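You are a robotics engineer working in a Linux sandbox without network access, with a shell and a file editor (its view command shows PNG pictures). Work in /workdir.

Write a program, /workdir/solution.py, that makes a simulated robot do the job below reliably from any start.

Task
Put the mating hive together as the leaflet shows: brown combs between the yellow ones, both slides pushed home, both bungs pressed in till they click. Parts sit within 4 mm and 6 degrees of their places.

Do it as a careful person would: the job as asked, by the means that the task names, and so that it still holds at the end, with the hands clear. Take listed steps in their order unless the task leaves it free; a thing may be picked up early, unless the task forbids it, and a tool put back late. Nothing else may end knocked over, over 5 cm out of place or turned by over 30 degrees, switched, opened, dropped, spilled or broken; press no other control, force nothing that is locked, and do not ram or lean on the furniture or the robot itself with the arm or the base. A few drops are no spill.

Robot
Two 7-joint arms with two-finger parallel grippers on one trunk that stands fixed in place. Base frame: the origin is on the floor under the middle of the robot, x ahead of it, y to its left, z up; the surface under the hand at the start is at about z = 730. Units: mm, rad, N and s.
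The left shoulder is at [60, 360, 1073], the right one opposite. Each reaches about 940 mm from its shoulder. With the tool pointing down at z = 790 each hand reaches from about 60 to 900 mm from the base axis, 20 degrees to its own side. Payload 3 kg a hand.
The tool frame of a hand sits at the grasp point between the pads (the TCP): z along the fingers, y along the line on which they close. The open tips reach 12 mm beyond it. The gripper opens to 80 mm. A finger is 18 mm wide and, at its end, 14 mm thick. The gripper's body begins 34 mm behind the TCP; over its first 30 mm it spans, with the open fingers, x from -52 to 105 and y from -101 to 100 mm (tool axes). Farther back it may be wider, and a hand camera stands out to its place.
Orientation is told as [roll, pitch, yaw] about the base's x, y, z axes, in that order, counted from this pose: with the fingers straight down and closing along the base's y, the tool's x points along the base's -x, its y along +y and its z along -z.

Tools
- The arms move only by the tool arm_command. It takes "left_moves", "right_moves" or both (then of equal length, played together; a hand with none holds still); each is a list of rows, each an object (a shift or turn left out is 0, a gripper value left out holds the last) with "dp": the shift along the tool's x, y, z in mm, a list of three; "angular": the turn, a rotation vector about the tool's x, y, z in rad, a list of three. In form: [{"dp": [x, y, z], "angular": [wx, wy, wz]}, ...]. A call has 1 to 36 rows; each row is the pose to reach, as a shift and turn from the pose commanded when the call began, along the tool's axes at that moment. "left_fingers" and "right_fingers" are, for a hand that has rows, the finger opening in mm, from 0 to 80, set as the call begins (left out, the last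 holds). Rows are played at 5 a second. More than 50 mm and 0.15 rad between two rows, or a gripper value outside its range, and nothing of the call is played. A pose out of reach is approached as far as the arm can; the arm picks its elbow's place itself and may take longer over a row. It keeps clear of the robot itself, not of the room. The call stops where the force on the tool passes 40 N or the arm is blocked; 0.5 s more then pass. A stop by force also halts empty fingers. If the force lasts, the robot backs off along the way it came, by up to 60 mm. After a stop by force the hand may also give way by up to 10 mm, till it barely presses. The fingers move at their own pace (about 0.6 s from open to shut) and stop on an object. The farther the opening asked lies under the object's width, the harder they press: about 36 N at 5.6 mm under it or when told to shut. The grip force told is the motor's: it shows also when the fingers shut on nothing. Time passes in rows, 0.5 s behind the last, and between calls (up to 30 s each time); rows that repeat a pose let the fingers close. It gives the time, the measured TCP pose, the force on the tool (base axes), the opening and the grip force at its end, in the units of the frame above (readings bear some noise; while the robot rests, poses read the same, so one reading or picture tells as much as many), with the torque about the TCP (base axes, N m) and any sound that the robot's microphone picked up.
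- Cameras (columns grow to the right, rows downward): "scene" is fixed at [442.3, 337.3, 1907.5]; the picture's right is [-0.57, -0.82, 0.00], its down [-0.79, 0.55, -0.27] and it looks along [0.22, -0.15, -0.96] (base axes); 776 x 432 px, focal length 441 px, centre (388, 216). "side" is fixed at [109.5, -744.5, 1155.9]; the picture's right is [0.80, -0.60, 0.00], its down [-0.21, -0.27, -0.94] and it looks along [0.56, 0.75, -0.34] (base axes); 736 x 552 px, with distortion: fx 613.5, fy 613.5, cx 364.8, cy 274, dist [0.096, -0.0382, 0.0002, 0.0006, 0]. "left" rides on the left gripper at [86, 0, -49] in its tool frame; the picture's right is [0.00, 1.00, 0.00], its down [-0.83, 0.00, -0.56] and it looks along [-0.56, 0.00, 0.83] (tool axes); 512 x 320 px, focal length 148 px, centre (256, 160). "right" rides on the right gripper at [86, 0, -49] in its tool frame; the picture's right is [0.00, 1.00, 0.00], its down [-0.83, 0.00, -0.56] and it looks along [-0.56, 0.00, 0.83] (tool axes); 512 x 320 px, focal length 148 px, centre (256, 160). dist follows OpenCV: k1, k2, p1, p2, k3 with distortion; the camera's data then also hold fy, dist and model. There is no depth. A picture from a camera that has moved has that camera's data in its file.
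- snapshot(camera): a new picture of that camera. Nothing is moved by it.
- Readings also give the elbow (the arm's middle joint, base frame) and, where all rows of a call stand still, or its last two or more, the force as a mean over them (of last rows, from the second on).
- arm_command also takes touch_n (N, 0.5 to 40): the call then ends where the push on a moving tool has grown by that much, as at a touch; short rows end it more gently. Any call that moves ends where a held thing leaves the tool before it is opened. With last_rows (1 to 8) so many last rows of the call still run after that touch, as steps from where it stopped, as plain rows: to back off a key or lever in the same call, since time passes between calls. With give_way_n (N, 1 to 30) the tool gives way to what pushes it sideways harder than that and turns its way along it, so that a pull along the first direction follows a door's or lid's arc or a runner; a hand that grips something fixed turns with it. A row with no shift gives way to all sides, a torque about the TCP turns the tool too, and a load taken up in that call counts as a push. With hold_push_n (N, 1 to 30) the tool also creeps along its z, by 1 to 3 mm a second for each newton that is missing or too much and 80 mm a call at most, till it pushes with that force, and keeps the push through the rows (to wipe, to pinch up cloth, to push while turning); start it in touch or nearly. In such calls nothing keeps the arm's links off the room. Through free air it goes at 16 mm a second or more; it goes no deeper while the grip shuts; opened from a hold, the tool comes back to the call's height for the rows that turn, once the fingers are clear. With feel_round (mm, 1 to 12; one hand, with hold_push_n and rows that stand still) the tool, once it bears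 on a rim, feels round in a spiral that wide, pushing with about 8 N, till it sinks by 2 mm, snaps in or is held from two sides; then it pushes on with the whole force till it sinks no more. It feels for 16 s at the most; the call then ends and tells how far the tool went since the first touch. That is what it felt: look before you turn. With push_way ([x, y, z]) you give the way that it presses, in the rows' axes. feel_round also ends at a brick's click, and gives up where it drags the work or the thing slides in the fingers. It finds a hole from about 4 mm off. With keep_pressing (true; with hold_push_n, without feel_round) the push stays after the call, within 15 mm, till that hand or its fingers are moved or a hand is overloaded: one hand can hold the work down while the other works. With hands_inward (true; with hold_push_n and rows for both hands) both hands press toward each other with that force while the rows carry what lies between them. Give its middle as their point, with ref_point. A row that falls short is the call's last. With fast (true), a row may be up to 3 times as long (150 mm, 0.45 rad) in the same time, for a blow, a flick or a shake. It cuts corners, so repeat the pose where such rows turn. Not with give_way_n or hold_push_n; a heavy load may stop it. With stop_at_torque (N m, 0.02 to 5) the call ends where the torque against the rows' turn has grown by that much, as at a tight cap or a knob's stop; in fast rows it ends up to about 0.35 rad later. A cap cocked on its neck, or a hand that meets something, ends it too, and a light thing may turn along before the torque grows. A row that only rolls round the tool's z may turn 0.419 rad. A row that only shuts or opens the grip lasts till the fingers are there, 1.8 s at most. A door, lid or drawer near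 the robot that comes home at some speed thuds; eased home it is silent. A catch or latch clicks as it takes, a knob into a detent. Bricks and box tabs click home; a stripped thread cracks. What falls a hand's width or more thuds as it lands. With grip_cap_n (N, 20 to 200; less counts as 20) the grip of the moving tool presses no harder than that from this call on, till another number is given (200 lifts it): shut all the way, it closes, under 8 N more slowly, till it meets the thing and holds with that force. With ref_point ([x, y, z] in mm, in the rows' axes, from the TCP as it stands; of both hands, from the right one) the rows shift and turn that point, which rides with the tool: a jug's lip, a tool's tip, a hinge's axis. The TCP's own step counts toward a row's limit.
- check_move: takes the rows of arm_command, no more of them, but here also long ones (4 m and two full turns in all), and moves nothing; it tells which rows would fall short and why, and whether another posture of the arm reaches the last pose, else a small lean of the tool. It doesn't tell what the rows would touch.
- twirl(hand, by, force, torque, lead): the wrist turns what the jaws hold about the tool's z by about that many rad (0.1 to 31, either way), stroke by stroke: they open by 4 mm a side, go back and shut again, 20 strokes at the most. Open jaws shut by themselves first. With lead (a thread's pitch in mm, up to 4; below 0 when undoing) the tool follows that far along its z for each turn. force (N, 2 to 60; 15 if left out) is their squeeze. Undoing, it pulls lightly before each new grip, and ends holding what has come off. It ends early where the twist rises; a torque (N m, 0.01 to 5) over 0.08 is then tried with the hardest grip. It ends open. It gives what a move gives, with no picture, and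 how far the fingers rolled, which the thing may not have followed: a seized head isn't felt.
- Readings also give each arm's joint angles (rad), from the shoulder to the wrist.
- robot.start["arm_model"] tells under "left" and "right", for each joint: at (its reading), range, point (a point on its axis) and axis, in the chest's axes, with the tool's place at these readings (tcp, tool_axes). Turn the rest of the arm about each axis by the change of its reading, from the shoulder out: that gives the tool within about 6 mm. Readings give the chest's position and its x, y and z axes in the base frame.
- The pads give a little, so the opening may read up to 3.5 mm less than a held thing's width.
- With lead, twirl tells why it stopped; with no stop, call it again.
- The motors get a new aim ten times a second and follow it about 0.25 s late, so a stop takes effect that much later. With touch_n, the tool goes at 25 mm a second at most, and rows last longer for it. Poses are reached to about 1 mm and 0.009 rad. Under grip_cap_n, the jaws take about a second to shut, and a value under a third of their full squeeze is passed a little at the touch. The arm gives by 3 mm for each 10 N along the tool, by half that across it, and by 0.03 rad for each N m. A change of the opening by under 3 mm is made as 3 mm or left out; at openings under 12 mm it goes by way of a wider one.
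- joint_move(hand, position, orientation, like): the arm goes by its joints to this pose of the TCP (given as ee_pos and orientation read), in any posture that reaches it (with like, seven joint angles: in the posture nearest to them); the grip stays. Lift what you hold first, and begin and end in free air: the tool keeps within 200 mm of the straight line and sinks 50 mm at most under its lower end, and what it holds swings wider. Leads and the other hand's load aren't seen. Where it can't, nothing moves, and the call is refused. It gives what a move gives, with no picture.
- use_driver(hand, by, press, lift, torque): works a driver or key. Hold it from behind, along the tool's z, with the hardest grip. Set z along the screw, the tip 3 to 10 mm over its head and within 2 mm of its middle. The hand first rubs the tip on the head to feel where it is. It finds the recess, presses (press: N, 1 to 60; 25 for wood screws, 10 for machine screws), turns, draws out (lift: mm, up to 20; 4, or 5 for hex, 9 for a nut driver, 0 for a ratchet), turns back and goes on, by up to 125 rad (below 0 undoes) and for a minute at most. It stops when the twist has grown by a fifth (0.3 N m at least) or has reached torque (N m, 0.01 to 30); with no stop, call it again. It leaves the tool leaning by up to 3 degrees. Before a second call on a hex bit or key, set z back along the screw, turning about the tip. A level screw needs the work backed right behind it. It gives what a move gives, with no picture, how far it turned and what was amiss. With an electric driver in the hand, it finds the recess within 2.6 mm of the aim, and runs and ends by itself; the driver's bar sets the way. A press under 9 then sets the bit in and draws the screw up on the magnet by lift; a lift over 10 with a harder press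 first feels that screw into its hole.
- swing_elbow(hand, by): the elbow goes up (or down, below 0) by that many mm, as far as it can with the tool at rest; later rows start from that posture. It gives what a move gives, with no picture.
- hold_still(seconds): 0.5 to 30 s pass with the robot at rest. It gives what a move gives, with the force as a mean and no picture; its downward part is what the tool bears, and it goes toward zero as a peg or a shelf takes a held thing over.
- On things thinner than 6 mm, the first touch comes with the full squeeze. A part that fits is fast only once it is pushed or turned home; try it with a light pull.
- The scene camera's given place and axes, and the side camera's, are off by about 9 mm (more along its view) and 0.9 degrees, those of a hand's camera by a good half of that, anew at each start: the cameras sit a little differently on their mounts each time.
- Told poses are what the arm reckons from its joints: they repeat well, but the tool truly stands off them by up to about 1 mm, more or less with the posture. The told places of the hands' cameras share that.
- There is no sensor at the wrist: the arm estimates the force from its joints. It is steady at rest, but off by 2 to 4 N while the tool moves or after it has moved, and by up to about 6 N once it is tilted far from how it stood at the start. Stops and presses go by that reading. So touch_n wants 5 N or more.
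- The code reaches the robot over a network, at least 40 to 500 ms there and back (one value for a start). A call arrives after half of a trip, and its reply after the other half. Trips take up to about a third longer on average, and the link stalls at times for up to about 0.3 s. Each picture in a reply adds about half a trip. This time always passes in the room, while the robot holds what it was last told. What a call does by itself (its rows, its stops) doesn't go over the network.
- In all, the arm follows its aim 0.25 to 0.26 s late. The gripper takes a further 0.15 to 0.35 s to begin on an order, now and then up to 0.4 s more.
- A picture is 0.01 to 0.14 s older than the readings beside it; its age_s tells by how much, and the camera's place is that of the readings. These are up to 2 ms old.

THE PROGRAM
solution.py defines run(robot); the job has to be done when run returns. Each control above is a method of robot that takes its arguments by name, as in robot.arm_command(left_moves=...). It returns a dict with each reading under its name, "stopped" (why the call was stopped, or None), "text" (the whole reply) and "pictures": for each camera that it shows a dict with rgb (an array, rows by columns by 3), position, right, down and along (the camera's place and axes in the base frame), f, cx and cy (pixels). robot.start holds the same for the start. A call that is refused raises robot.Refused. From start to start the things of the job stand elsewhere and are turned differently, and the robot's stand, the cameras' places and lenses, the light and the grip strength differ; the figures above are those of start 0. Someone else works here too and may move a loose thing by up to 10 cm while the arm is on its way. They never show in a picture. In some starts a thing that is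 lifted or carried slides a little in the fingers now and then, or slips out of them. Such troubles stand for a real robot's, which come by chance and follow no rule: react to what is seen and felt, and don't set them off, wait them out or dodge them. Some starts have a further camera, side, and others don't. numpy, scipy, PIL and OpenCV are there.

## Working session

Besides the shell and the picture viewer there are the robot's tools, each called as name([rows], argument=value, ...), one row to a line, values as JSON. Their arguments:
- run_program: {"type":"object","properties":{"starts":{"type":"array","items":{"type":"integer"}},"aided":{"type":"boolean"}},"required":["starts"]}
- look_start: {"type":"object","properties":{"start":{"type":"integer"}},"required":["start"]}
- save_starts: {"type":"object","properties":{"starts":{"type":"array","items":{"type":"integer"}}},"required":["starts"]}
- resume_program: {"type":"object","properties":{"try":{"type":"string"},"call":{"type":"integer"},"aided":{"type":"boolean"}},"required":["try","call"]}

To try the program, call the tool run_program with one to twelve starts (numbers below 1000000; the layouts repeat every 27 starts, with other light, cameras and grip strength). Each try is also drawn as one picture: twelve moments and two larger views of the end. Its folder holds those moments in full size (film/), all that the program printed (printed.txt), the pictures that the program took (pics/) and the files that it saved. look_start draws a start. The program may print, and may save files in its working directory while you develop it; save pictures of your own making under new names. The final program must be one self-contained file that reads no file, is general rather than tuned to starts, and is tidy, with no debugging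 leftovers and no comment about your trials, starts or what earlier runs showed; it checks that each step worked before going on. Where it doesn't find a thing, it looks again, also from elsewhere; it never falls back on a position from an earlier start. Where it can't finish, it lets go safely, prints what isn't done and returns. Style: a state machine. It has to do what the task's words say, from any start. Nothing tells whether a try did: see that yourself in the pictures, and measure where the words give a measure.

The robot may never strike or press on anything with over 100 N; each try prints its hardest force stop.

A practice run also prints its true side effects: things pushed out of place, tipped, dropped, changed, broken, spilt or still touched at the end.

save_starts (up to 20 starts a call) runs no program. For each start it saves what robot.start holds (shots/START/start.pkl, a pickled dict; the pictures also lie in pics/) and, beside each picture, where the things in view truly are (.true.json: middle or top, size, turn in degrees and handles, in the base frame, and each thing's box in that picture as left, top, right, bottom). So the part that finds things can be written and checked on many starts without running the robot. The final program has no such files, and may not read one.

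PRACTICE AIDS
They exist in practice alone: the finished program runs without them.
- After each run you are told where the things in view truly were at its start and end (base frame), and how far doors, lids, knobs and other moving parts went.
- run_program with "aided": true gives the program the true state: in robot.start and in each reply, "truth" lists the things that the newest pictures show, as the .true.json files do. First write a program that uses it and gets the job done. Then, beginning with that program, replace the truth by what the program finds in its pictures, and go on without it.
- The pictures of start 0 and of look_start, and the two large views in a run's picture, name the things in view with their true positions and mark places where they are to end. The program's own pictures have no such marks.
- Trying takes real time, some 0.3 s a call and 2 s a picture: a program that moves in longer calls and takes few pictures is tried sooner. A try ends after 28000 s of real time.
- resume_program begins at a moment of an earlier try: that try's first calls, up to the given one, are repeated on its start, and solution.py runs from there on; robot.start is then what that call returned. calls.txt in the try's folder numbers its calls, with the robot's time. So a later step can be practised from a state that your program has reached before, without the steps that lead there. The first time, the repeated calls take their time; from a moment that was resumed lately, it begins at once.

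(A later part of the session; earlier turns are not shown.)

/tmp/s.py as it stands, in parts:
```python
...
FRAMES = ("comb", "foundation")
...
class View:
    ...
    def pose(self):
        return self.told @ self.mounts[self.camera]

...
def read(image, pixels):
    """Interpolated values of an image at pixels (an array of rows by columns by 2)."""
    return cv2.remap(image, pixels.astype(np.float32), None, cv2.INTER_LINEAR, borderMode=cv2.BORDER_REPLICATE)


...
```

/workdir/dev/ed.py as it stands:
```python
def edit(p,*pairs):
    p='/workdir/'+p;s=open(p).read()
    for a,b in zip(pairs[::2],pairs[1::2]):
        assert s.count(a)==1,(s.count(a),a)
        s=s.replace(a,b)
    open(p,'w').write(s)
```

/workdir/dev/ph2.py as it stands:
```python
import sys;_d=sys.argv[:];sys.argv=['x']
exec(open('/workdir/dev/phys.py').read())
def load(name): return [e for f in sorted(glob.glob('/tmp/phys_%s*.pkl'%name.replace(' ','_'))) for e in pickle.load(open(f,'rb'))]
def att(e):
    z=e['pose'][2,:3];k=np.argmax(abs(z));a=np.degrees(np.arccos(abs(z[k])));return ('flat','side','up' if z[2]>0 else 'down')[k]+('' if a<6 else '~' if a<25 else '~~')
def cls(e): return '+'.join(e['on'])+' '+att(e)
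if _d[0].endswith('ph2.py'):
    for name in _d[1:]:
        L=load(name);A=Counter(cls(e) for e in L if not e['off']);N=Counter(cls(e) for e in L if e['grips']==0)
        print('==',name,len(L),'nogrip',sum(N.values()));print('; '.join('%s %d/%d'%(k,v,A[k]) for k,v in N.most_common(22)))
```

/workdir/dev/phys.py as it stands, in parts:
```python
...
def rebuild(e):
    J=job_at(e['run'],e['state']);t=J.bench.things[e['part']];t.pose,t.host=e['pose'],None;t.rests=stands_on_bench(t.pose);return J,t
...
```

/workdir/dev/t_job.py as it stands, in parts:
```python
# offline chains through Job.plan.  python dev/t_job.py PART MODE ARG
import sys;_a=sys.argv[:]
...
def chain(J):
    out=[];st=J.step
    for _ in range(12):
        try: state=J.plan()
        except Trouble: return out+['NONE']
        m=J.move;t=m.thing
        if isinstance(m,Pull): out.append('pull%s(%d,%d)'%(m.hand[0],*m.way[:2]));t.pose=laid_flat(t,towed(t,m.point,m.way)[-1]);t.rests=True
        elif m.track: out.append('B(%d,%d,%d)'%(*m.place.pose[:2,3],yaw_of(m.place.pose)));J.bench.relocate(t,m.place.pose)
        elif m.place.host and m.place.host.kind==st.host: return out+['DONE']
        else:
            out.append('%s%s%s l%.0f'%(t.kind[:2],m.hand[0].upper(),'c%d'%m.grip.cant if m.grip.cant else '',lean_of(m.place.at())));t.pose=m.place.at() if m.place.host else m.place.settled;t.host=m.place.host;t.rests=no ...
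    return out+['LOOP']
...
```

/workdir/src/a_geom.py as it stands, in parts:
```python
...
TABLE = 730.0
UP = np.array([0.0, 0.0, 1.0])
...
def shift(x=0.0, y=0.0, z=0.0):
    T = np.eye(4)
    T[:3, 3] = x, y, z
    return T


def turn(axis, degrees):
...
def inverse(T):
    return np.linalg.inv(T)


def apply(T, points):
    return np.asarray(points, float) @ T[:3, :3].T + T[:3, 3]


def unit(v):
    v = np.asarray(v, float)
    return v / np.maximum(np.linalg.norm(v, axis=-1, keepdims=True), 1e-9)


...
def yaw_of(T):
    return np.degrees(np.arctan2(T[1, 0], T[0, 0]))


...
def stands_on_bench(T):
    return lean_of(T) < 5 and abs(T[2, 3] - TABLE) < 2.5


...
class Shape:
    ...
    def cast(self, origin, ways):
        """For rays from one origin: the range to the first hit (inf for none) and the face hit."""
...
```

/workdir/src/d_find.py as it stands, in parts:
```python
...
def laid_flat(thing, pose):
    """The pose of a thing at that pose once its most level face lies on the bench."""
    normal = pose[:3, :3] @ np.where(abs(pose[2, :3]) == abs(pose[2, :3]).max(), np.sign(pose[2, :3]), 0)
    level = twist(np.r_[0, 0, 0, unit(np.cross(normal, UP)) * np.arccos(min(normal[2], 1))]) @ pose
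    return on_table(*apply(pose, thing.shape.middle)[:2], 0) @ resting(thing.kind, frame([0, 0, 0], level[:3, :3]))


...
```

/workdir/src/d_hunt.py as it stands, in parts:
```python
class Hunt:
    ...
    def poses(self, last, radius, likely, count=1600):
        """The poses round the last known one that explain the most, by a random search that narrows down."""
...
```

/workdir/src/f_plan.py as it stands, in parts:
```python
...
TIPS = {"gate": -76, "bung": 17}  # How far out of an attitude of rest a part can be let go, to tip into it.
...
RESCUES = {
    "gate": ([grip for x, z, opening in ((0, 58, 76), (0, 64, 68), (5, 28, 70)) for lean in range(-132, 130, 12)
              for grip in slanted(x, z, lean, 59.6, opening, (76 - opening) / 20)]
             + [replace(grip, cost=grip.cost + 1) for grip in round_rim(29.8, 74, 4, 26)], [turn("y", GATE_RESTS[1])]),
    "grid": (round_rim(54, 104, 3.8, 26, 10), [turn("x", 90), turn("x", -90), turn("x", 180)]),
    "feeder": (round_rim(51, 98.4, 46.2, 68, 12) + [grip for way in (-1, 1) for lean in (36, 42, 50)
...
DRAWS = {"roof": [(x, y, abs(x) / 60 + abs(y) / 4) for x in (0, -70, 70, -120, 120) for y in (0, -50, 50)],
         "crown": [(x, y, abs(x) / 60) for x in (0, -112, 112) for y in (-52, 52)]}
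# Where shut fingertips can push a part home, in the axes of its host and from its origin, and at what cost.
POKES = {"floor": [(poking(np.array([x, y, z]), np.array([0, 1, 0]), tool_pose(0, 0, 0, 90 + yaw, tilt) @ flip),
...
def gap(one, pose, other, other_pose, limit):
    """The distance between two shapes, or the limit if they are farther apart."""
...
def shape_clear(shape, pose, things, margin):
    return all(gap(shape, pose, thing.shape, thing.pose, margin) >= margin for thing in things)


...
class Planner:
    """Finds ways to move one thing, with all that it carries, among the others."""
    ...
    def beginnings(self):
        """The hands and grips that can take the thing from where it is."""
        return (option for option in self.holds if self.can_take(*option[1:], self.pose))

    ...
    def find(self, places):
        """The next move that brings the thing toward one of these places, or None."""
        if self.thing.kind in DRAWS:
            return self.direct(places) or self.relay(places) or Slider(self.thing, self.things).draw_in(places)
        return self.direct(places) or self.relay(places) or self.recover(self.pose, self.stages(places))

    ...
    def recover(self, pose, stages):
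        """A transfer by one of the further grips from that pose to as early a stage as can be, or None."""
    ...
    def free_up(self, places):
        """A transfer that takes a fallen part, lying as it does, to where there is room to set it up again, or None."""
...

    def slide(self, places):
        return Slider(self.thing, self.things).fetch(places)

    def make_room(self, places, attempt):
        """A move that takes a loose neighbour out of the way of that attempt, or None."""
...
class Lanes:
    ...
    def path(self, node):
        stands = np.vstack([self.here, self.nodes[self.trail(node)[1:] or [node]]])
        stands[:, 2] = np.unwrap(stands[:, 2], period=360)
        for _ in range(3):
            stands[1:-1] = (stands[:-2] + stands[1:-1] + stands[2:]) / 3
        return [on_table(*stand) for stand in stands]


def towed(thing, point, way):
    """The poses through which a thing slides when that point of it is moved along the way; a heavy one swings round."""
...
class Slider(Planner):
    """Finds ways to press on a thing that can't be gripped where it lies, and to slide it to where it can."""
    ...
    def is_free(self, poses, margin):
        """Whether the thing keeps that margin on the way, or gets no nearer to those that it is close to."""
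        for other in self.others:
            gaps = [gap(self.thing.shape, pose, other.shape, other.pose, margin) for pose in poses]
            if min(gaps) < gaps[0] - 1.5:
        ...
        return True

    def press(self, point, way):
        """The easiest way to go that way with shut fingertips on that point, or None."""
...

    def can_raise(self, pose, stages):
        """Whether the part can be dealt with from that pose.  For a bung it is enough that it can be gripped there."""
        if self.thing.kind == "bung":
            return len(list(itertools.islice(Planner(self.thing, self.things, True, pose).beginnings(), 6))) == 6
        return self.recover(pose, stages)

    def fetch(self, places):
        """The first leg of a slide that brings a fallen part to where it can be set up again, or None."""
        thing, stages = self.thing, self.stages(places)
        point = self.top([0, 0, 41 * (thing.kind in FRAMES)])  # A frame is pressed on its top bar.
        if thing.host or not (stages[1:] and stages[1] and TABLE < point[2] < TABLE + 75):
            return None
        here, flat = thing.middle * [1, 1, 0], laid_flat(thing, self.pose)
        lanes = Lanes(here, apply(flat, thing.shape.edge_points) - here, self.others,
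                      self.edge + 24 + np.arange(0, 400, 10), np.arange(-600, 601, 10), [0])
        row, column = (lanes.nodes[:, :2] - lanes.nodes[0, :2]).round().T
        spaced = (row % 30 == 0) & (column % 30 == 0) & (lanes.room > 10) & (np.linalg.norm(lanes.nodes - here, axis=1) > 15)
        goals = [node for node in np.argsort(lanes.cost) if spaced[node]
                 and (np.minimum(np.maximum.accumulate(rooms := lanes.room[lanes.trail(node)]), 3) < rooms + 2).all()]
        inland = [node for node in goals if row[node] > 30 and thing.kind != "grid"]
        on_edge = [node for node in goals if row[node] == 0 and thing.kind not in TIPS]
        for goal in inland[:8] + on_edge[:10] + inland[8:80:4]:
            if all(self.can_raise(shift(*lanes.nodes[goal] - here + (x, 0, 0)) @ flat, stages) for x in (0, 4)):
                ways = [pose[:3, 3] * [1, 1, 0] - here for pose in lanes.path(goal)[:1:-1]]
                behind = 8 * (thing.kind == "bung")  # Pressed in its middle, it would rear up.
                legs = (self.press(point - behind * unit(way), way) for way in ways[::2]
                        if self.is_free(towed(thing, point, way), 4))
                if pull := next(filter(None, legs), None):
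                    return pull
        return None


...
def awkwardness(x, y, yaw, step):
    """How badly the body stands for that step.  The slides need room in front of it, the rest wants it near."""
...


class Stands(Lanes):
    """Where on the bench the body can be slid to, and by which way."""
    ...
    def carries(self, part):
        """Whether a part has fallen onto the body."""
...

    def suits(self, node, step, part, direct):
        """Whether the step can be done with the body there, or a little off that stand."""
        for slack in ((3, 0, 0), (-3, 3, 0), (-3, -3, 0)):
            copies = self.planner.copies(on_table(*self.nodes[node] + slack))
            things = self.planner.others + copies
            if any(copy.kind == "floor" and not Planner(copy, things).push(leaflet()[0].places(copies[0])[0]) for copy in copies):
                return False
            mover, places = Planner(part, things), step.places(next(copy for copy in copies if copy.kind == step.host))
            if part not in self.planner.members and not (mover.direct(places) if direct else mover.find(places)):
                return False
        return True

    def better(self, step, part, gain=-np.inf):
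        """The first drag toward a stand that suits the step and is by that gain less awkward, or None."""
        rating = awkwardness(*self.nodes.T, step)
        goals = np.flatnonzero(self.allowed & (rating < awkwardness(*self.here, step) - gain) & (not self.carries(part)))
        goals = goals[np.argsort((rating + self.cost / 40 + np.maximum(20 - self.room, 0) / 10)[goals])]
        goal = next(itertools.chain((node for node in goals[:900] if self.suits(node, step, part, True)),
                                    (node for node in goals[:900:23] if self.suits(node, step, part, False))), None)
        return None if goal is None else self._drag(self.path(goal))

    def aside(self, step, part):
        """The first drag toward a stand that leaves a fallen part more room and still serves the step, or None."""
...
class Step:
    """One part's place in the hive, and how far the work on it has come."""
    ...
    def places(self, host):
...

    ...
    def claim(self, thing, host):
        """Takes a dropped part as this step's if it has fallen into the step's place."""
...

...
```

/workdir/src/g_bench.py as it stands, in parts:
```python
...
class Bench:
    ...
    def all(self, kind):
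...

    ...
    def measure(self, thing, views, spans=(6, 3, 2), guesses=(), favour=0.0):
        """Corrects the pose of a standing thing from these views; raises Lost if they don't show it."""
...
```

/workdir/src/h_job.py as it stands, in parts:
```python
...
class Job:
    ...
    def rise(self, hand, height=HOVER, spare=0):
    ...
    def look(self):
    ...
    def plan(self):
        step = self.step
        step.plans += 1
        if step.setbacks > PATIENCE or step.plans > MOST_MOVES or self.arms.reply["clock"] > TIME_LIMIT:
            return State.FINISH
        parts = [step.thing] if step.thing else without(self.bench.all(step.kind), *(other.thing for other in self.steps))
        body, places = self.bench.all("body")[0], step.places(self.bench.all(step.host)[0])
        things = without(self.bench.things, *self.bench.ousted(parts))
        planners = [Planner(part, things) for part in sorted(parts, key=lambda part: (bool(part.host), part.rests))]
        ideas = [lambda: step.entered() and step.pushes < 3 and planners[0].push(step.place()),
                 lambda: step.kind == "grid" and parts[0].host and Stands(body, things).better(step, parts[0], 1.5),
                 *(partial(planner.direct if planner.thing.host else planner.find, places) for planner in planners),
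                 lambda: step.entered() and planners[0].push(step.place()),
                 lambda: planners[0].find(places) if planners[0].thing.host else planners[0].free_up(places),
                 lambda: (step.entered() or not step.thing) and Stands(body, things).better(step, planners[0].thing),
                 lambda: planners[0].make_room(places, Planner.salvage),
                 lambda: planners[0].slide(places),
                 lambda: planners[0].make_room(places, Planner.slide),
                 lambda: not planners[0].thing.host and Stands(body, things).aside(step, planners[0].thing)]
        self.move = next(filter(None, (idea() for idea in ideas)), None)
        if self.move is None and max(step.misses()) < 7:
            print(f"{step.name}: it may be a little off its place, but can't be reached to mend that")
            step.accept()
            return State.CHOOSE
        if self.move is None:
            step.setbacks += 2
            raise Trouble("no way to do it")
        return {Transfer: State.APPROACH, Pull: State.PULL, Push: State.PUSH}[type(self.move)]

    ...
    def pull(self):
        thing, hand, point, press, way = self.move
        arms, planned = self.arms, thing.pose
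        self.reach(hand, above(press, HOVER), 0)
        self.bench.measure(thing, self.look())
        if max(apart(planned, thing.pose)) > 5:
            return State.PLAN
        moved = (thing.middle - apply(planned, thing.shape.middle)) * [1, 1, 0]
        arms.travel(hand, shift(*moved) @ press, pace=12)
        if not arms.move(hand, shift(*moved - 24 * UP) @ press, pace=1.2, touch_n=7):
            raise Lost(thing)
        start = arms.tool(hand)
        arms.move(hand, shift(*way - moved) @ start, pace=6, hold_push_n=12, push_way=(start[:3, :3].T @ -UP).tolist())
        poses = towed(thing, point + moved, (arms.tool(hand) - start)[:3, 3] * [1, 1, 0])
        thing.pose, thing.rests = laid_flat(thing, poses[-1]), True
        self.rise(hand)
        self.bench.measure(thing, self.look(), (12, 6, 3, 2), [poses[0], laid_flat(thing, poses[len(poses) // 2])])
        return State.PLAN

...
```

```bash
cd /workdir; cat > /tmp/e.py <<'E'
exec(open('dev/ed.py').read())
edit('src/f_plan.py',
'''    def fetch(self, places):
''','''    def footing(self, pose):
        """The height of what is under the thing's middle."""
        middle = apply(pose, self.thing.shape.middle)
        drops = [other.shape.cast(apply(inverse(other.pose), middle), -other.pose[2:3, :3])[0][0] for other in self.others]
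        return max(middle[2] - min(drops), TABLE)

    def landing(self, pose):
        """How the thing lies after a slide to that pose: flat on the bench if there is room, else as it did."""
        flat = laid_flat(self.thing, pose)
        return flat if shape_clear(self.thing.shape, flat, self.others, -1.5) else pose

    def loosen(self):
        """The shortest straight slide, also over what the part lies on, after which it can be gripped, or None."""
        thing, footing = self.thing, self.footing(self.pose)
        if thing.host or thing.kind not in RESCUES or self.is_in_reach(self.pose):
            return None
        points = [point for point in map(self.top, HOLDS.get(thing.kind, [(0, 0, 0)])) if point[2] > TABLE]
        ways = [apply(turn("z", heading), [1, 0, 0]) for heading in range(0, 360, 15)]
        for length in (15, 25, 40, 60, 85, 115, 150, 190):
            ways = [way for way in ways if self.is_free(towed(thing, thing.middle, way * length), 4)
                    and self.edge + 22 < thing.middle[0] + way[0] * length < max(thing.middle[0], 850)]
            for way in sorted(ways, key=lambda way: way[0]):
                ends = (self.landing(shift(*way * (length + more)) @ self.pose) for more in (0, -4, 4))
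                if all((stands_on_bench(end) or self.footing(end) > footing - 3) and self.is_in_reach(end) for end in ends):
                    if pull := next(filter(None, (self.press(point, way * length) for point in points)), None):
                        return pull
        return None

    def fetch(self, places):
''',
'''    def can_raise(self, pose, stages):
        """Whether the part can be dealt with from that pose.  For a bung it is enough that it can be gripped there."""
        if self.thing.kind == "bung":
            return len(list(itertools.islice(Planner(self.thing, self.things, True, pose).beginnings(), 6))) == 6
        return self.recover(pose, stages)
''','''    def is_in_reach(self, pose, grips=2):
        """Whether that many grips can take the part from that pose."""
        return any(itertools.islice(Planner(self.thing, self.things, True, pose).beginnings(), grips - 1, None))

    def can_raise(self, pose, stages):
        """Whether the part can be dealt with from that pose.  For a bung it is enough that it can be gripped there."""
        return self.is_in_reach(pose, 6) if self.thing.kind == "bung" else self.recover(pose, stages)
''',
'''# Where shut fingertips can push a part home''','''# Where they can press on a fallen part, from its middle: a frame only on its bars.
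HOLDS = {**dict.fromkeys(FRAMES, [(0, 0, 41), (0, 46, 0), (0, -46, 0), (0, 0, -42)]),
         **dict.fromkeys(("grid", "feeder"), [(0, 0, 0), (0, 30, 0), (0, -30, 0), (0, 0, 30), (0, 0, -30)])}
# Where shut fingertips can push a part home''')
E
python /tmp/e.py; cat > dev/ph3.py <<'E'
import sys;_e=sys.argv[:];sys.argv=['x']
exec(open('/workdir/dev/ph2.py').read())
name,step=eval(_e[2])
L=[(i,e) for i,e in enumerate(load(name)) if e['grips']==0][::step][int(_e[1])::2]
for i,e in L:
    J,t=rebuild(e);t0=time.time();J.step.claim(t,J.bench.all(J.step.host)[0])
    if t.host: print(i,'CLAIMED',flush=True);continue
    p=Slider(t,J.bench.things).loosen()
    print(i,cls(e),t.middle,'%.0fs'%(time.time()-t0),p and (p.hand,p.way[:2].round()),flush=True)
E
dev/t2 ph3.py "('yellow',1)" 500
```

```text
2 body+rack flat [629. 159. 743.] 1s None
12 crown flat [785. 257. 742.] 8s ('left', array([ 35., -20.]))
14 crown flat [785. 257. 742.] 9s None
32 body flat~ [682. 187. 746.] 1s ('left', array([-14.,  -4.]))
33 body up [783.  97. 811.] 0s None
40 body up [703.  49. 808.] 0s None
44 body+gate up~ [691. 183. 776.] 2s ('left', array([-13.,   7.]))
60 CLAIMED
62 crown flat~ [771. 241. 745.] 5s ('left', array([ 58., -16.]))
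63  flat [599. 141. 738.] 3s ('right', array([-40.,   0.]))
71 body+rack flat~ [672. 175. 749.] 1s None
83 body+rack flat~ [644. 170. 749.] 6s None
84 crown flat~ [805. 185. 757.] 4s None
86 rack flat [605.  31. 741.] 5s ('left', array([-28., -28.]))
92  flat [744. 255. 738.] 1s None
93  flat [622. 114. 738.] 5s ('right', array([-58., -16.]))
106  flat [678. 240. 738.] 1s None
107 body flat~ [704. 213. 749.] 7s None
112 crown flat [774. 263. 744.] 4s None
120 body+comb flat [726.  39. 860.] 1s ('left', array([11., 11.]))
138 body flat~ [648. 217. 748.] 5s ('left', array([-115.,    0.]))
142 rack flat [636. 257. 742.] 3s ('left', array([ -75., -130.]))
143 CLAIMED
157 body up [762. 122. 811.] 0s None
159 body up [761. 116. 808.] 0s None
162 rack flat [610. 161. 741.] 6s ('right', array([-60.,   0.]))
164 crown flat [746. 232. 742.] 5s None
165  flat [606. 151. 738.] 3s ('right', array([-60.,   0.]))
175 rack flat~~ [654.  98. 766.] 2s None
182 rack flat [631. 220. 742.] 5s ('left', array([ -75., -130.]))
183 body up [733.  90. 808.] 0s None
195 body+floor flat~ [603. 157. 750.] 7s ('right', array([-60.,   0.]))
199 crown+gate up~ [725. 255. 778.] 1s ('left', array([-15.,   0.]))
200 gate up~ [695. 246. 776.] 1s ('left', array([-14.,   4.]))
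201 rack flat [626. 320. 744.] 2s None
203 body+crown flat [805. 296. 745.] 4s None
207 body+crown flat [819. 164. 750.] 5s None
225 crown flat [748. 234. 743.] 7s ('left', array([ 0., 85.]))
228 body+crown flat [747. 233. 750.] 6s ('left', array([ 0., 85.]))
232 crown flat [752. 250. 743.] 3s None
246 crown flat [810. 249. 745.] 5s None
250 crown flat [788. 253. 745.] 3s ('left', array([24., -6.]))
255  flat [851. 189. 738.] 1s None
264 body up [750.  35. 811.] 0s None
275 body up [760.  65. 808.] 0s None
280 rack flat [602. 263. 744.] 4s None
285  up [679. 208. 776.] 1s ('left', array([ -8., -13.]))
289 CLAIMED
303 body up~ [760.   6. 808.] 0s None
310 body up [755. 105. 808.] 0s None
313 rack flat [632. 161. 744.] 3s None
315 body+rack flat [638. 134. 742.] 0s None
333  flat [593. 153. 738.] 9s ('right', array([-60.,   0.]))
335 body+rack flat~ [695. 182. 749.] 3s None
339  flat [583. 132. 738.] 3s ('right', array([-24.,  -6.]))
345 body+gate flat~ [751. 201. 749.] 0s None
346 body flat [652. 154. 738.] 7s ('right', array([-20., -35.]))
347  flat [600. 113. 738.] 1s ('right', array([-15.,   0.]))
357 rack flat [589. 116. 741.] 6s ('left', array([-42., -42.]))
363 rack flat [631. 213. 742.] 1s None
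372  flat [570. 134. 738.] 10s ('right', array([-35.,  20.]))
373 body+crown flat~ [765. 229. 747.] 2s None
374  flat [583. 147. 738.] 5s ('right', array([-25.,   0.]))
378 crown flat [755. 266. 745.] 4s ('left', array([24.,  6.]))
395 foundation+rack flat [612. 294. 743.] 0s None
399 rack flat [603. 135. 742.] 4s ('left', array([-43., -74.]))
404 body+comb flat [738.  42. 861.] 1s ('left', array([11., 11.]))
408 body+foundation+rack up~~ [676. 270. 785.] 1s ('left', array([14., -4.]))
413 rack flat [619. 194. 741.] 7s ('right', array([-74., -43.]))
414 foundation+rack flat~~ [641. 222. 777.] 2s None
424 crown flat [778. 223. 741.] 2s None
429 rack flat [619. 219. 742.] 6s ('left', array([ -58., -100.]))
432  flat [595. 126. 738.] 5s ('right', array([-40.,   0.]))
433 crown flat [781. 240. 743.] 4s None
437 crown flat [762. 309. 744.] 5s None
440 body+crown+rack flat~~ [761. 202. 775.] 6s ('left', array([28., 28.]))
443 rack flat [649.  91. 743.] 1s None
444  flat [612. 157. 738.] 7s ('right', array([-52., -30.]))
445 rack flat [621. 167. 741.] 1s ('left', array([-13.,  -8.]))
446 rack flat [610. 183. 741.] 7s ('right', array([-58., -16.]))
448 body+floor flat~ [640.  -9. 750.] 3s None
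455 rack side~~ [644. 344. 788.] 1s ('left', array([-13.,   7.]))
460 crown flat~ [831. 233. 757.] 5s None
461  flat [549.  37. 738.] 1s ('right', array([-15.,   0.]))
472 crown flat [736. 205. 742.] 2s None
473 rack flat [607. 146. 742.] 1s None
477  flat [573.  37. 738.] 5s ('right', array([-25.,   0.]))
479 crown flat [755. 246. 742.] 3s None
480 body flat [610. 156. 738.] 4s ('right', array([-52., -30.]))
481 rack flat [596. 181. 741.] 7s ('right', array([-42., -42.]))
482 rack flat [608. 200. 742.] 4s None
483  flat [616. 166. 738.] 2s ('left', array([-60.,   0.]))
484 body flat~ [718. 229. 749.] 2s None
487 gate up~ [697. 207. 776.] 1s ('left', array([-15.,   0.]))
491 foundation flat~~ [617. 210. 768.] 2s ('left', array([ -0., -25.]))
497  flat [595. 209. 738.] 8s ('left', array([-60.,   0.]))
499 rack flat [607. 252. 741.] 4s ('left', array([-60., -60.]))
508 floor flat~ [593. 116. 750.] 5s ('right', array([-40.,   0.]))
528 gate+rack flat~~ [744. 206. 793.] 2s ('left', array([20., 35.]))
531 rack flat [602. 167. 742.] 3s ('left', array([ -0., -60.]))
535 rack flat [638. 146. 743.] 0s None
```

```bash
cd /workdir; cat > dev/ph4.py <<'E'
import sys;_e=sys.argv[:];sys.argv=['x']
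exec(open('/workdir/dev/ph2.py').read())
L=load(_e[1]);ims=[]
COL=dict(body=(200,150,80),rack=(90,140,190),crown=(120,200,230),roof=(60,60,200),block=(90,140,190),floor=(230,230,230),gate=(0,0,255),leaflet=(255,255,255))
for i in eval(_e[2]):
    e=L[i];J,t=rebuild(e);im=np.full((320,320,3),60,'u1');c=t.middle[:2];sc=.6
    px=lambda p:np.round(np.c_[160-(p[:,1]-c[1])*sc,160-(p[:,0]-c[0])*sc]).astype(np.int32)
    cv2.line(im,*px(np.array([[511,-900],[511,900.]])).tolist(),(0,255,0),1)
    S=[(apply(u.pose,s),u,k) for u in J.bench.things for k,s in enumerate(u.shape.solids)]
    for p,u,k in sorted(S,key=lambda s:s[0][:,2].max()):
        h=cv2.convexHull(px(p));cv2.fillConvexPoly(im,h,(255,0,255) if u is t else COL.get(u.kind,(80,160,80)));cv2.polylines(im,[h],True,(0,0,0),1)
    cv2.putText(im,'%d %s z%.0f'%(i,cls(e),t.middle[2]-730),(3,12),0,.42,(255,255,255));ims.append(im)
while len(ims)%5: ims.append(0*im)
cv2.imwrite('/tmp/o.png',np.vstack([np.hstack(ims[k:k+5]) for k in range(0,len(ims),5)]))
E
python dev/ph4.py yellow "[2,14,71,83,84,92,106,107,112,164,201,203,232,255,280,313,315,335,363,443]"
```

```text
(no output)
```

View /tmp/o.png

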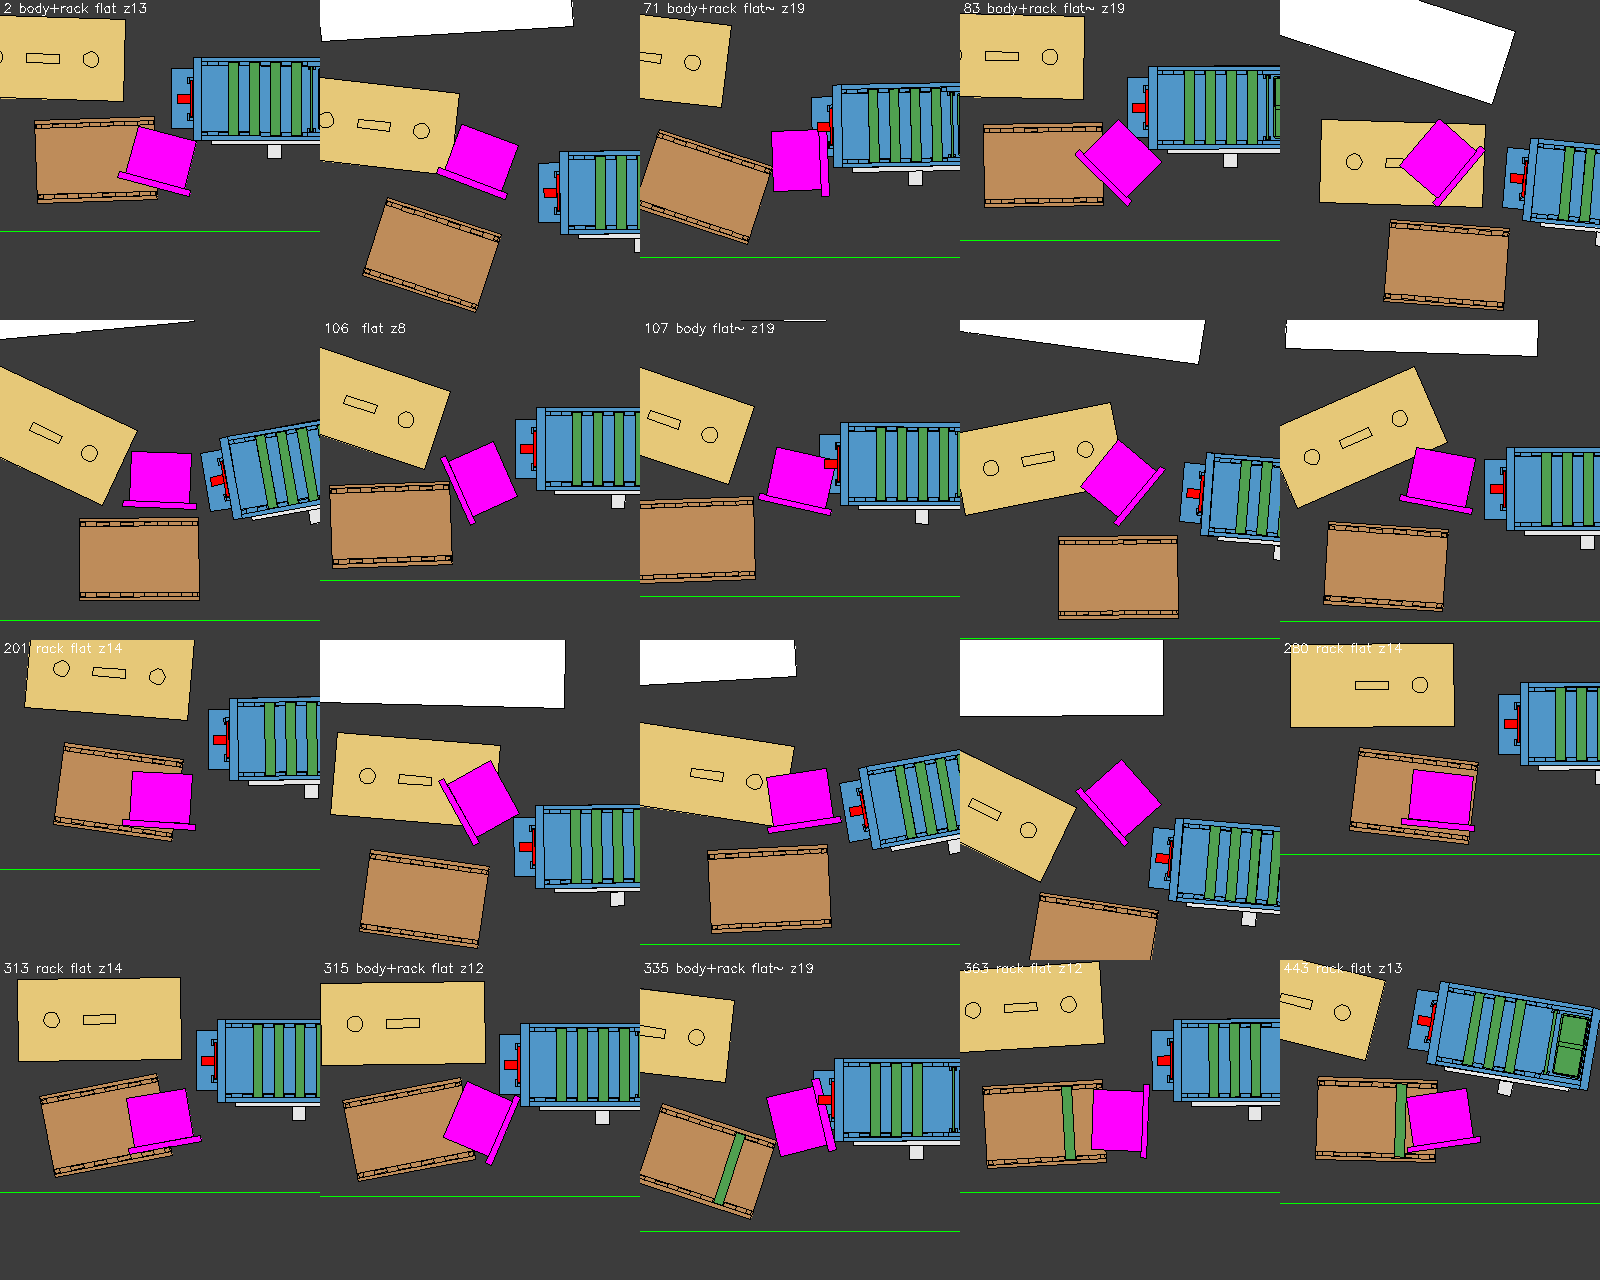

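```bash
cd /workdir; cat > /tmp/e.py <<'E'
import re
s=open('src/f_plan.py').read()
a=s.index('    def loosen(self):');b=s.index('    def fetch(self, places):')
s=s[:a]+'''    def glides(self, start):
        """The straight shifts that the thing has room for once it is shifted by start, the shortest first."""
        thing, pose = self.thing, shift(*start) @ self.pose
        least = {other: gap(thing.shape, self.pose, other.shape, other.pose, 3) - 1.5 for other in self.others}
        along = [yaw_of(other.pose) + side for other in self.others if other.kind == "rack" for side in (0, 180)]
        ways = sorted((apply(turn("z", heading), [1, 0, 0]) for heading in [*along, *range(0, 360, 15)]), key=lambda way: way[0])
        for length in range(15, 200, 15):
            ways = [way for way in ways if self.edge + 22 < (thing.middle + start + way * length)[0] < max(thing.middle[0], 850)
                    and all(shape_clear(thing.shape, shift(*way * length) @ pose, [other], least[other]) for other in least)]
            yield from (way * length for way in ways)

    def loosen(self, bends=0):
        """The first leg of a short slide, also over what the part lies on, after which it can be gripped, or None.

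        So many places for a bend in the way are tried."""
        thing, footing, tried = self.thing, self.footing(self.pose), set()
        if thing.host or thing.kind not in RESCUES or self.is_in_reach(self.pose):
            return None
        points = [point for point in map(self.top, HOLDS.get(thing.kind, [(0, 0, 0)])) if point[2] > TABLE]

        def pull(way):
            return next(filter(None, (self.press(point, way) for point in points)), None)

        def serves(way):
            ends = (self.landing(shift(*way + unit(way) * more) @ self.pose) for more in (0, -4, 4))
            return all((stands_on_bench(end) or self.footing(end) > footing - 3) and self.is_in_reach(end) for end in ends)

        legs = list(self.glides(0 * UP))
        for way in legs:
            if serves(way) and (move := pull(way)):
                return move
        for leg in legs[::-max(len(legs) // max(bends, 1), 1)][:bends]:
            for way in self.glides(leg) if (move := pull(leg)) else ():
                if (cell := tuple(((leg + way) / 25).round())) not in tried and serves(leg + way):
                    return move
                tried.add(cell)
        return None

'''+s[b:]
open('src/f_plan.py','w').write(s)
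E
python /tmp/e.py; sed -i 's/\.loosen()/.loosen(16)/; s/^L=.*/L=[(i,e) for i,e in enumerate(load(name)) if e["grips"]==0 and (i in step if isinstance(step,list) else i%step==0)][int(_e[1])::2]/' dev/ph3.py
dev/t2 ph3.py "('yellow',[2,14,71,83,84,92,106,107,112,164,201,203,207,232,246,255,280,313,315,335,345,363,373,395,414,424,433,437,443,448,460,472,473,479,482,484,535])" 500
```

```text
2 body+rack flat [629. 159. 743.] 2s ('right', array([-12., -43.]))
14 crown flat [785. 257. 742.] 8s ('left', array([ 39., -23.]))
71 body+rack flat~ [672. 175. 749.] 7s None
83 body+rack flat~ [644. 170. 749.] 21s ('left', array([-7., 13.]))
84 crown flat~ [805. 185. 757.] 11s None
92  flat [744. 255. 738.] 4s None
106  flat [678. 240. 738.] 8s ('left', array([-117.,  -68.]))
107 body flat~ [704. 213. 749.] 16s ('left', array([120.,   0.]))
112 crown flat [774. 263. 744.] 11s None
164 crown flat [746. 232. 742.] 14s None
201 rack flat [626. 320. 744.] 15s ('left', array([ -0., -30.]))
203 body+crown flat [805. 296. 745.] 8s None
207 body+crown flat [819. 164. 750.] 8s None
232 crown flat [752. 250. 743.] 4s ('left', array([43., 12.]))
246 crown flat [810. 249. 745.] 9s None
255  flat [851. 189. 738.] 4s None
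280 rack flat [602. 263. 744.] 19s None
313 rack flat [632. 161. 744.] 20s ('right', array([  4., -14.]))
315 body+rack flat [638. 134. 742.] 0s None
335 body+rack flat~ [695. 182. 749.] 11s None
345 body+gate flat~ [751. 201. 749.] 0s None
363 rack flat [631. 213. 742.] 3s None
373 body+crown flat~ [765. 229. 747.] 3s None
395 foundation+rack flat [612. 294. 743.] 6s None
414 foundation+rack flat~~ [641. 222. 777.] 5s ('left', array([-12., -43.]))
424 crown flat [778. 223. 741.] 8s None
433 crown flat [781. 240. 743.] 8s None
437 crown flat [762. 309. 744.] 6s ('left', array([-50., 188.]))
443 rack flat [649.  91. 743.] 9s None
448 body+floor flat~ [640.  -9. 750.] 5s ('left', array([-105.,    0.]))
460 crown flat~ [831. 233. 757.] 16s None
472 crown flat [736. 205. 742.] 9s None
473 rack flat [607. 146. 742.] 3s ('left', array([-30., -52.]))
479 crown flat [755. 246. 742.] 9s None
482 rack flat [608. 200. 742.] 7s ('right', array([ -60., -104.]))
484 body flat~ [718. 229. 749.] 11s None
535 rack flat [638. 146. 743.] 1s None
```

```bash
cd /workdir; cat > /tmp/e.py <<'E'
exec(open('dev/ed.py').read())
edit('src/f_plan.py',
'''    def slide(self, places):
        return Slider(self.thing, self.things).fetch(places)
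''','''    def slide(self, places, bends=0):
        slider = Slider(self.thing, self.things)
        return slider.fetch(places) or slider.loosen(bends)
''')
edit('src/h_job.py',
'''lambda: planners[0].slide(places),''','''lambda: planners[0].slide(places, 16),''',
'''        thing.pose, thing.rests = laid_flat(thing, poses[-1]), True
        self.rise(hand)
        self.bench.measure(thing, self.look(), (12, 6, 3, 2), [poses[0], laid_flat(thing, poses[len(poses) // 2])])
''','''        thing.pose, halfway = map(Slider(thing, self.bench.things).landing, (poses[-1], poses[len(poses) // 2]))
        thing.rests = stands_on_bench(thing.pose)
        self.rise(hand)
        self.bench.measure(thing, self.look(), (12, 6, 3, 2), [poses[0], halfway])
''')
edit('dev/t_job.py',"t.pose=laid_flat(t,towed(t,m.point,m.way)[-1]);t.rests=True","t.pose=Slider(t,J.bench.things).landing(towed(t,m.point,m.way)[-1]);t.rests=stands_on_bench(t.pose)","'pull%s(%d,%d)'%(m.hand[0],","'pull%s-%s(%d,%d)'%(m.hand[0],t.kind[:2],")
E
python /tmp/e.py; grep -n "stands_on_bench" -A6 src/c_fit.py src/d_find.py src/a_geom.py src/b_model.py| head -30
cat > dev/ph5.py <<'E'
import sys;_e=sys.argv[:];sys.argv=['x']
exec(open('/workdir/dev/ph2.py').read())
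name,pick=eval(_e[2]);L=load(name)
if isinstance(pick,str): pick=[i for i,e in enumerate(L) if eval(pick)]
for i in pick[int(_e[1])::2]:
    e=L[i];J,t=rebuild(e);t0=time.time();J.step.claim(t,J.bench.all(J.step.host)[0]);m=t.middle
    if J.step.done: print(i,'SEATED',flush=True);continue
    for u in J.bench.all(t.kind):
        if u is not t and (u.host and u.host.kind=='rack' or u.kind=='bung' and not u.host): J.steps.append(Step('x','x',np.eye(4),[0]));J.steps[-1].thing=u
    c=chain(J);print(i,name[:6],cls(e),'g%d'%e['grips'],m,'%.0fs'%(time.time()-t0),' | '.join(c),flush=True)
E
dev/t2 ph5.py "('yellow',[71,84,92,112,164,203,207,246,255,280,315,335,33,40,303])" 570
```

```text
src/a_geom.py:86:def stands_on_bench(T):
src/a_geom.py-87-    return lean_of(T) < 5 and abs(T[2, 3] - TABLE) < 2.5
src/a_geom.py-88-
src/a_geom.py-89-
src/a_geom.py-90-def wrap(degrees):
src/a_geom.py-91-    return (degrees + 180) % 360 - 180
src/a_geom.py-92-
71 yellow body+rack flat~ g0 [672. 175. 749.] 146s B(830,-110,-95) | foL l82 | foR l0 | DONE
```

```bash
cd /workdir; cat > /tmp/e.py <<'E'
exec(open('dev/ed.py').read())
edit('src/f_plan.py',
'''        """How the thing lies after a slide to that pose: flat on the bench if there is room, else as it did."""
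        flat = laid_flat(self.thing, pose)
        return flat if shape_clear(self.thing.shape, flat, self.others, -1.5) else pose
''','''        """The thing's pose after a slide to that one, and whether it has room to rest flat on the bench there."""
        flat = laid_flat(self.thing, pose)
        return (flat, True) if shape_clear(self.thing.shape, flat, self.others, -1.5) else (pose, False)
''',
'''all((stands_on_bench(end) or self.footing(end) > footing - 3) and self.is_in_reach(end) for end in ends)''',
'''all((rests or self.footing(end) > footing - 3) and self.is_in_reach(end) for end, rests in ends)''')
edit('src/h_job.py',
'''        thing.pose, halfway = map(Slider(thing, self.bench.things).landing, (poses[-1], poses[len(poses) // 2]))
        thing.rests = stands_on_bench(thing.pose)
''','''        slider = Slider(thing, self.bench.things)
        (halfway, _), (thing.pose, thing.rests) = map(slider.landing, (poses[len(poses) // 2], poses[-1]))
''')
edit('dev/t_job.py',"t.pose=Slider(t,J.bench.things).landing(towed(t,m.point,m.way)[-1]);t.rests=stands_on_bench(t.pose)","t.pose,t.rests=Slider(t,J.bench.things).landing(towed(t,m.point,m.way)[-1])")
E
python /tmp/e.py
cat > /tmp/a.py <<'E'
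import sys;i=int(sys.argv[1]);sys.argv=['x'];
exec(open('/workdir/dev/ph2.py').read())
import cProfile,pstats
e=load('yellow')[int(os.environ['I'])];J,t=rebuild(e);things=J.bench.things;body=J.bench.all('body')[0];places=J.step.places(body);P=Planner(t,things)
pr=cProfile.Profile();pr.enable()
for nm,f in (('find',lambda:P.find(places)),('free',lambda:P.free_up(places)),('better',lambda:Stands(body,things).better(J.step,t)),('room',lambda:P.make_room(places,Planner.salvage)),('slide',lambda:P.slide(places,16)),('room2',lambda:P.make_room(places,Planner.slide)),('aside',lambda:Stands(body,things).aside(J.step,t))):
    t0=time.time();m=f();print(nm,'%.0fs'%(time.time()-t0),m and (type(m).__name__,m.thing.kind),flush=True)
pr.disable();pstats.Stats(pr).sort_stats('cumtime').print_stats(28)
E
export OMP_NUM_THREADS=1; (I=84 timeout 400 python /tmp/a.py 1 > /tmp/h0 2>&1 & I=92 timeout 400 python /tmp/a.py 1 >/tmp/h1 2>&1; wait); cut -c1-150 /tmp/h0 /tmp/h1
```

```text
find 4s None
free 3s None
better 172s None
room 6s None
find 3s None
free 3s None
better 115s None
room 5s None
slide 8s None
```

```bash
cd /workdir; cat > /tmp/e.py <<'E'
exec(open('dev/ed.py').read())
edit('src/f_plan.py',
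'''            if all(self.can_raise(shift(*lanes.nodes[goal] - here + (x, 0, 0)) @ flat, stages) for x in (0, 4)):
                ways = [pose[:3, 3] * [1, 1, 0] - here for pose in lanes.path(goal)[:1:-1]]
                behind = 8 * (thing.kind == "bung")  # Pressed in its middle, it would rear up.
                legs = (self.press(point - behind * unit(way), way) for way in ways[::2]
                        if self.is_free(towed(thing, point, way), 4))
                if pull := next(filter(None, legs), None):
                    return pull
        return None
''','''            ends = [shift(*lanes.nodes[goal] - here + (x, 0, 0)) @ flat for x in (0, 4)]
            ways = [pose[:3, 3] * [1, 1, 0] - here for pose in lanes.path(goal)[:1:-1]]
            legs = (self.press(point - behind * unit(way), way) for way in ways[::2] if self.is_free(towed(thing, point, way), 4))
            pull = all(self.is_in_reach(end, 1) for end in ends) and next(filter(None, legs), None)
            if pull and all(self.can_raise(end, stages) for end in ends):
                return pull
        return None
''',
'''        on_edge = [node for node in goals if row[node] == 0 and thing.kind not in TIPS]
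''','''        on_edge = [node for node in goals if row[node] == 0 and thing.kind not in TIPS]
        behind = 8 * (thing.kind == "bung")  # Pressed in its middle, it would rear up.
''',
'''        goals = np.flatnonzero(self.allowed & (rating < awkwardness(*self.here, step) - gain) & (not self.carries(part)))
''','''        goals = np.flatnonzero(self.allowed & (rating < awkwardness(*self.here, step) - gain) & self.may_help(part))
''',
'''    def suits(self, node, step, part, direct):''','''    def may_help(self, part):
        """Whether a part could be dealt with if only the body stood elsewhere."""
        rescuer = Planner(part, self.planner.others + [part], part.kind in RESCUES)
        return part in self.planner.members or not self.carries(part) and (part.kind in DRAWS or any(rescuer.beginnings()))

    def suits(self, node, step, part, direct):''')
E
python /tmp/e.py; export OMP_NUM_THREADS=1; (I=84 timeout 200 python /tmp/a.py 1 > /tmp/h0 2>&1 & I=92 timeout 200 python /tmp/a.py 1 >/tmp/h1 2>&1; wait); cut -c1-150 /tmp/h0 /tmp/h1
```

```text
find 3s None
free 3s None
better 2s None
room 6s None
slide 34s None
room2 59s None
aside 2s ('Transfer', 'body')
         69127544 function calls (69021589 primitive calls) in 108.767 seconds

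   Ordered by: cumulative time
   List reduced from 372 to 28 due to restriction <28>

   ncalls  tottime  percall  cumtime  percall filename:lineno(function)
        6    0.000    0.000   90.233   15.039 /workdir/src/f_plan.py:424(slide)
112676/8255    0.202    0.000   88.211    0.011 {built-in method builtins.all}
        2    0.001    0.000   65.222   32.611 /workdir/src/f_plan.py:428(make_room)
   423384   48.042    0.000   60.182    0.000 /workdir/src/e_arm.py:25(__init__)
        1    0.000    0.000   59.122   59.122 /tmp/a.py:6(<lambda>)
   350691    0.634    0.000   58.740    0.000 /workdir/src/f_plan.py:202(effort)
      408    0.005    0.000   56.206    0.138 /workdir/src/f_plan.py:561(is_in_reach)
      419    1.135    0.003   50.629    0.121 /workdir/src/f_plan.py:275(holds)
      417    0.002    0.000   50.127    0.120 /workdir/src/f_plan.py:305(beginnings)
        5    0.004    0.001   49.993    9.999 /workdir/src/f_plan.py:591(loosen)
      332    0.001    0.000   42.111    0.127 /workdir/src/f_plan.py:603(serves)
      664    0.002    0.000   42.110    0.063 /workdir/src/f_plan.py:605(<genexpr>)
        6    0.017    0.003   40.240    6.707 /workdir/src/f_plan.py:618(fetch)
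    31451    0.137    0.000   33.762    0.001 /workdir/src/f_plan.py:191(hand_clear)
    22468    0.074    0.000   31.500    0.001 /workdir/src/f_plan.py:224(shaft_clear)
    52352    0.032    0.000   30.168    0.001 /workdir/src/f_plan.py:227(<genexpr>)
   995787    6.313    0.000   29.743    0.000 /workdir/src/f_plan.py:165(gap)
    76809    0.058    0.000   28.820    0.000 /workdir/src/f_plan.py:180(shape_clear)
  1043634    0.434    0.000   28.590    0.000 /workdir/src/f_plan.py:181(<genexpr>)
       10    0.001    0.000   26.369    2.637 /workdir/src/f_plan.py:392(stages)
      370    0.008    0.000   26.368    0.071 /workdir/src/f_plan.py:351(rests)
      433    0.001    0.000   20.496    0.047 {built-in method builtins.next}
       54    0.149    0.003   14.426    0.267 /workdir/src/f_plan.py:519(press)
      151    0.000    0.000   14.013    0.093 /workdir/src/f_plan.py:638(<genexpr>)
      620    0.003    0.000   13.676    0.022 /workdir/src/f_plan.py:309(endings)
      605    0.009    0.000   13.216    0.022 /workdir/src/f_plan.py:289(can_put)
    18506    0.075    0.000   13.124    0.001 /workdir/src/f_plan.py:286(can_take)


find 3s None
free 3s None
better 2s None
room 6s None
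slide 8s None
room2 67s ('Pull', 'crown')
aside 2s ('Transfer', 'body')
         57565347 function calls (57479186 primitive calls) in 90.077 seconds

   Ordered by: cumulative time
   List reduced from 370 to 28 due to restriction <28>

   ncalls  tottime  percall  cumtime  percall filename:lineno(function)
        3    0.000    0.000   74.962   24.987 /workdir/src/f_plan.py:424(slide)
        2    0.000    0.000   72.382   36.191 /workdir/src/f_plan.py:428(make_room)
        1    0.000    0.000   66.852   66.852 /tmp/a.py:6(<lambda>)
104613/19938    0.180    0.000   57.177    0.003 {built-in method builtins.all}
        3    0.011    0.004   50.390   16.797 /workdir/src/f_plan.py:618(fetch)
   242229    0.525    0.000   47.159    0.000 /workdir/src/f_plan.py:202(effort)
   324735   37.639    0.000   47.091    0.000 /workdir/src/e_arm.py:25(__init__)
      306    0.001    0.000   42.005    0.137 {built-in method builtins.next}
      195    0.553    0.003   36.920    0.189 /workdir/src/f_plan.py:519(press)
      190    0.018    0.000   32.907    0.173 /workdir/src/f_plan.py:637(<genexpr>)
    32841    0.124    0.000   30.766    0.001 /workdir/src/f_plan.py:191(hand_clear)
    27853    0.092    0.000   30.747    0.001 /workdir/src/f_plan.py:224(shaft_clear)
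      181    0.003    0.000   29.454    0.163 /workdir/src/f_plan.py:561(is_in_reach)
    59924    0.035    0.000   28.921    0.000 /workdir/src/f_plan.py:227(<genexpr>)
   873864    5.724    0.000   27.197    0.000 /workdir/src/f_plan.py:165(gap)
    69345    0.062    0.000   27.049    0.000 /workdir/src/f_plan.py:180(shape_clear)
   918937    0.396    0.000   26.831    0.000 /workdir/src/f_plan.py:181(<genexpr>)
      190    0.544    0.003   26.016    0.137 /workdir/src/f_plan.py:275(holds)
      190    0.001    0.000   25.754    0.136 /workdir/src/f_plan.py:305(beginnings)
        3    0.001    0.000   24.572    8.191 /workdir/src/f_plan.py:591(loosen)
      109    0.000    0.000   19.030    0.175 /workdir/src/f_plan.py:603(serves)
      223    0.000    0.000   19.029    0.085 /workdir/src/f_plan.py:605(<genexpr>)
        7    0.001    0.000   16.856    2.408 /workdir/src/f_plan.py:392(stages)
      259    0.006    0.000   16.856    0.065 /workdir/src/f_plan.py:351(rests)
  1038749    0.660    0.000   10.848    0.000 /workdir/src/a_geom.py:61(inverse)
      108    0.000    0.000   10.013    0.093 /workdir/src/f_plan.py:638(<genexpr>)
```

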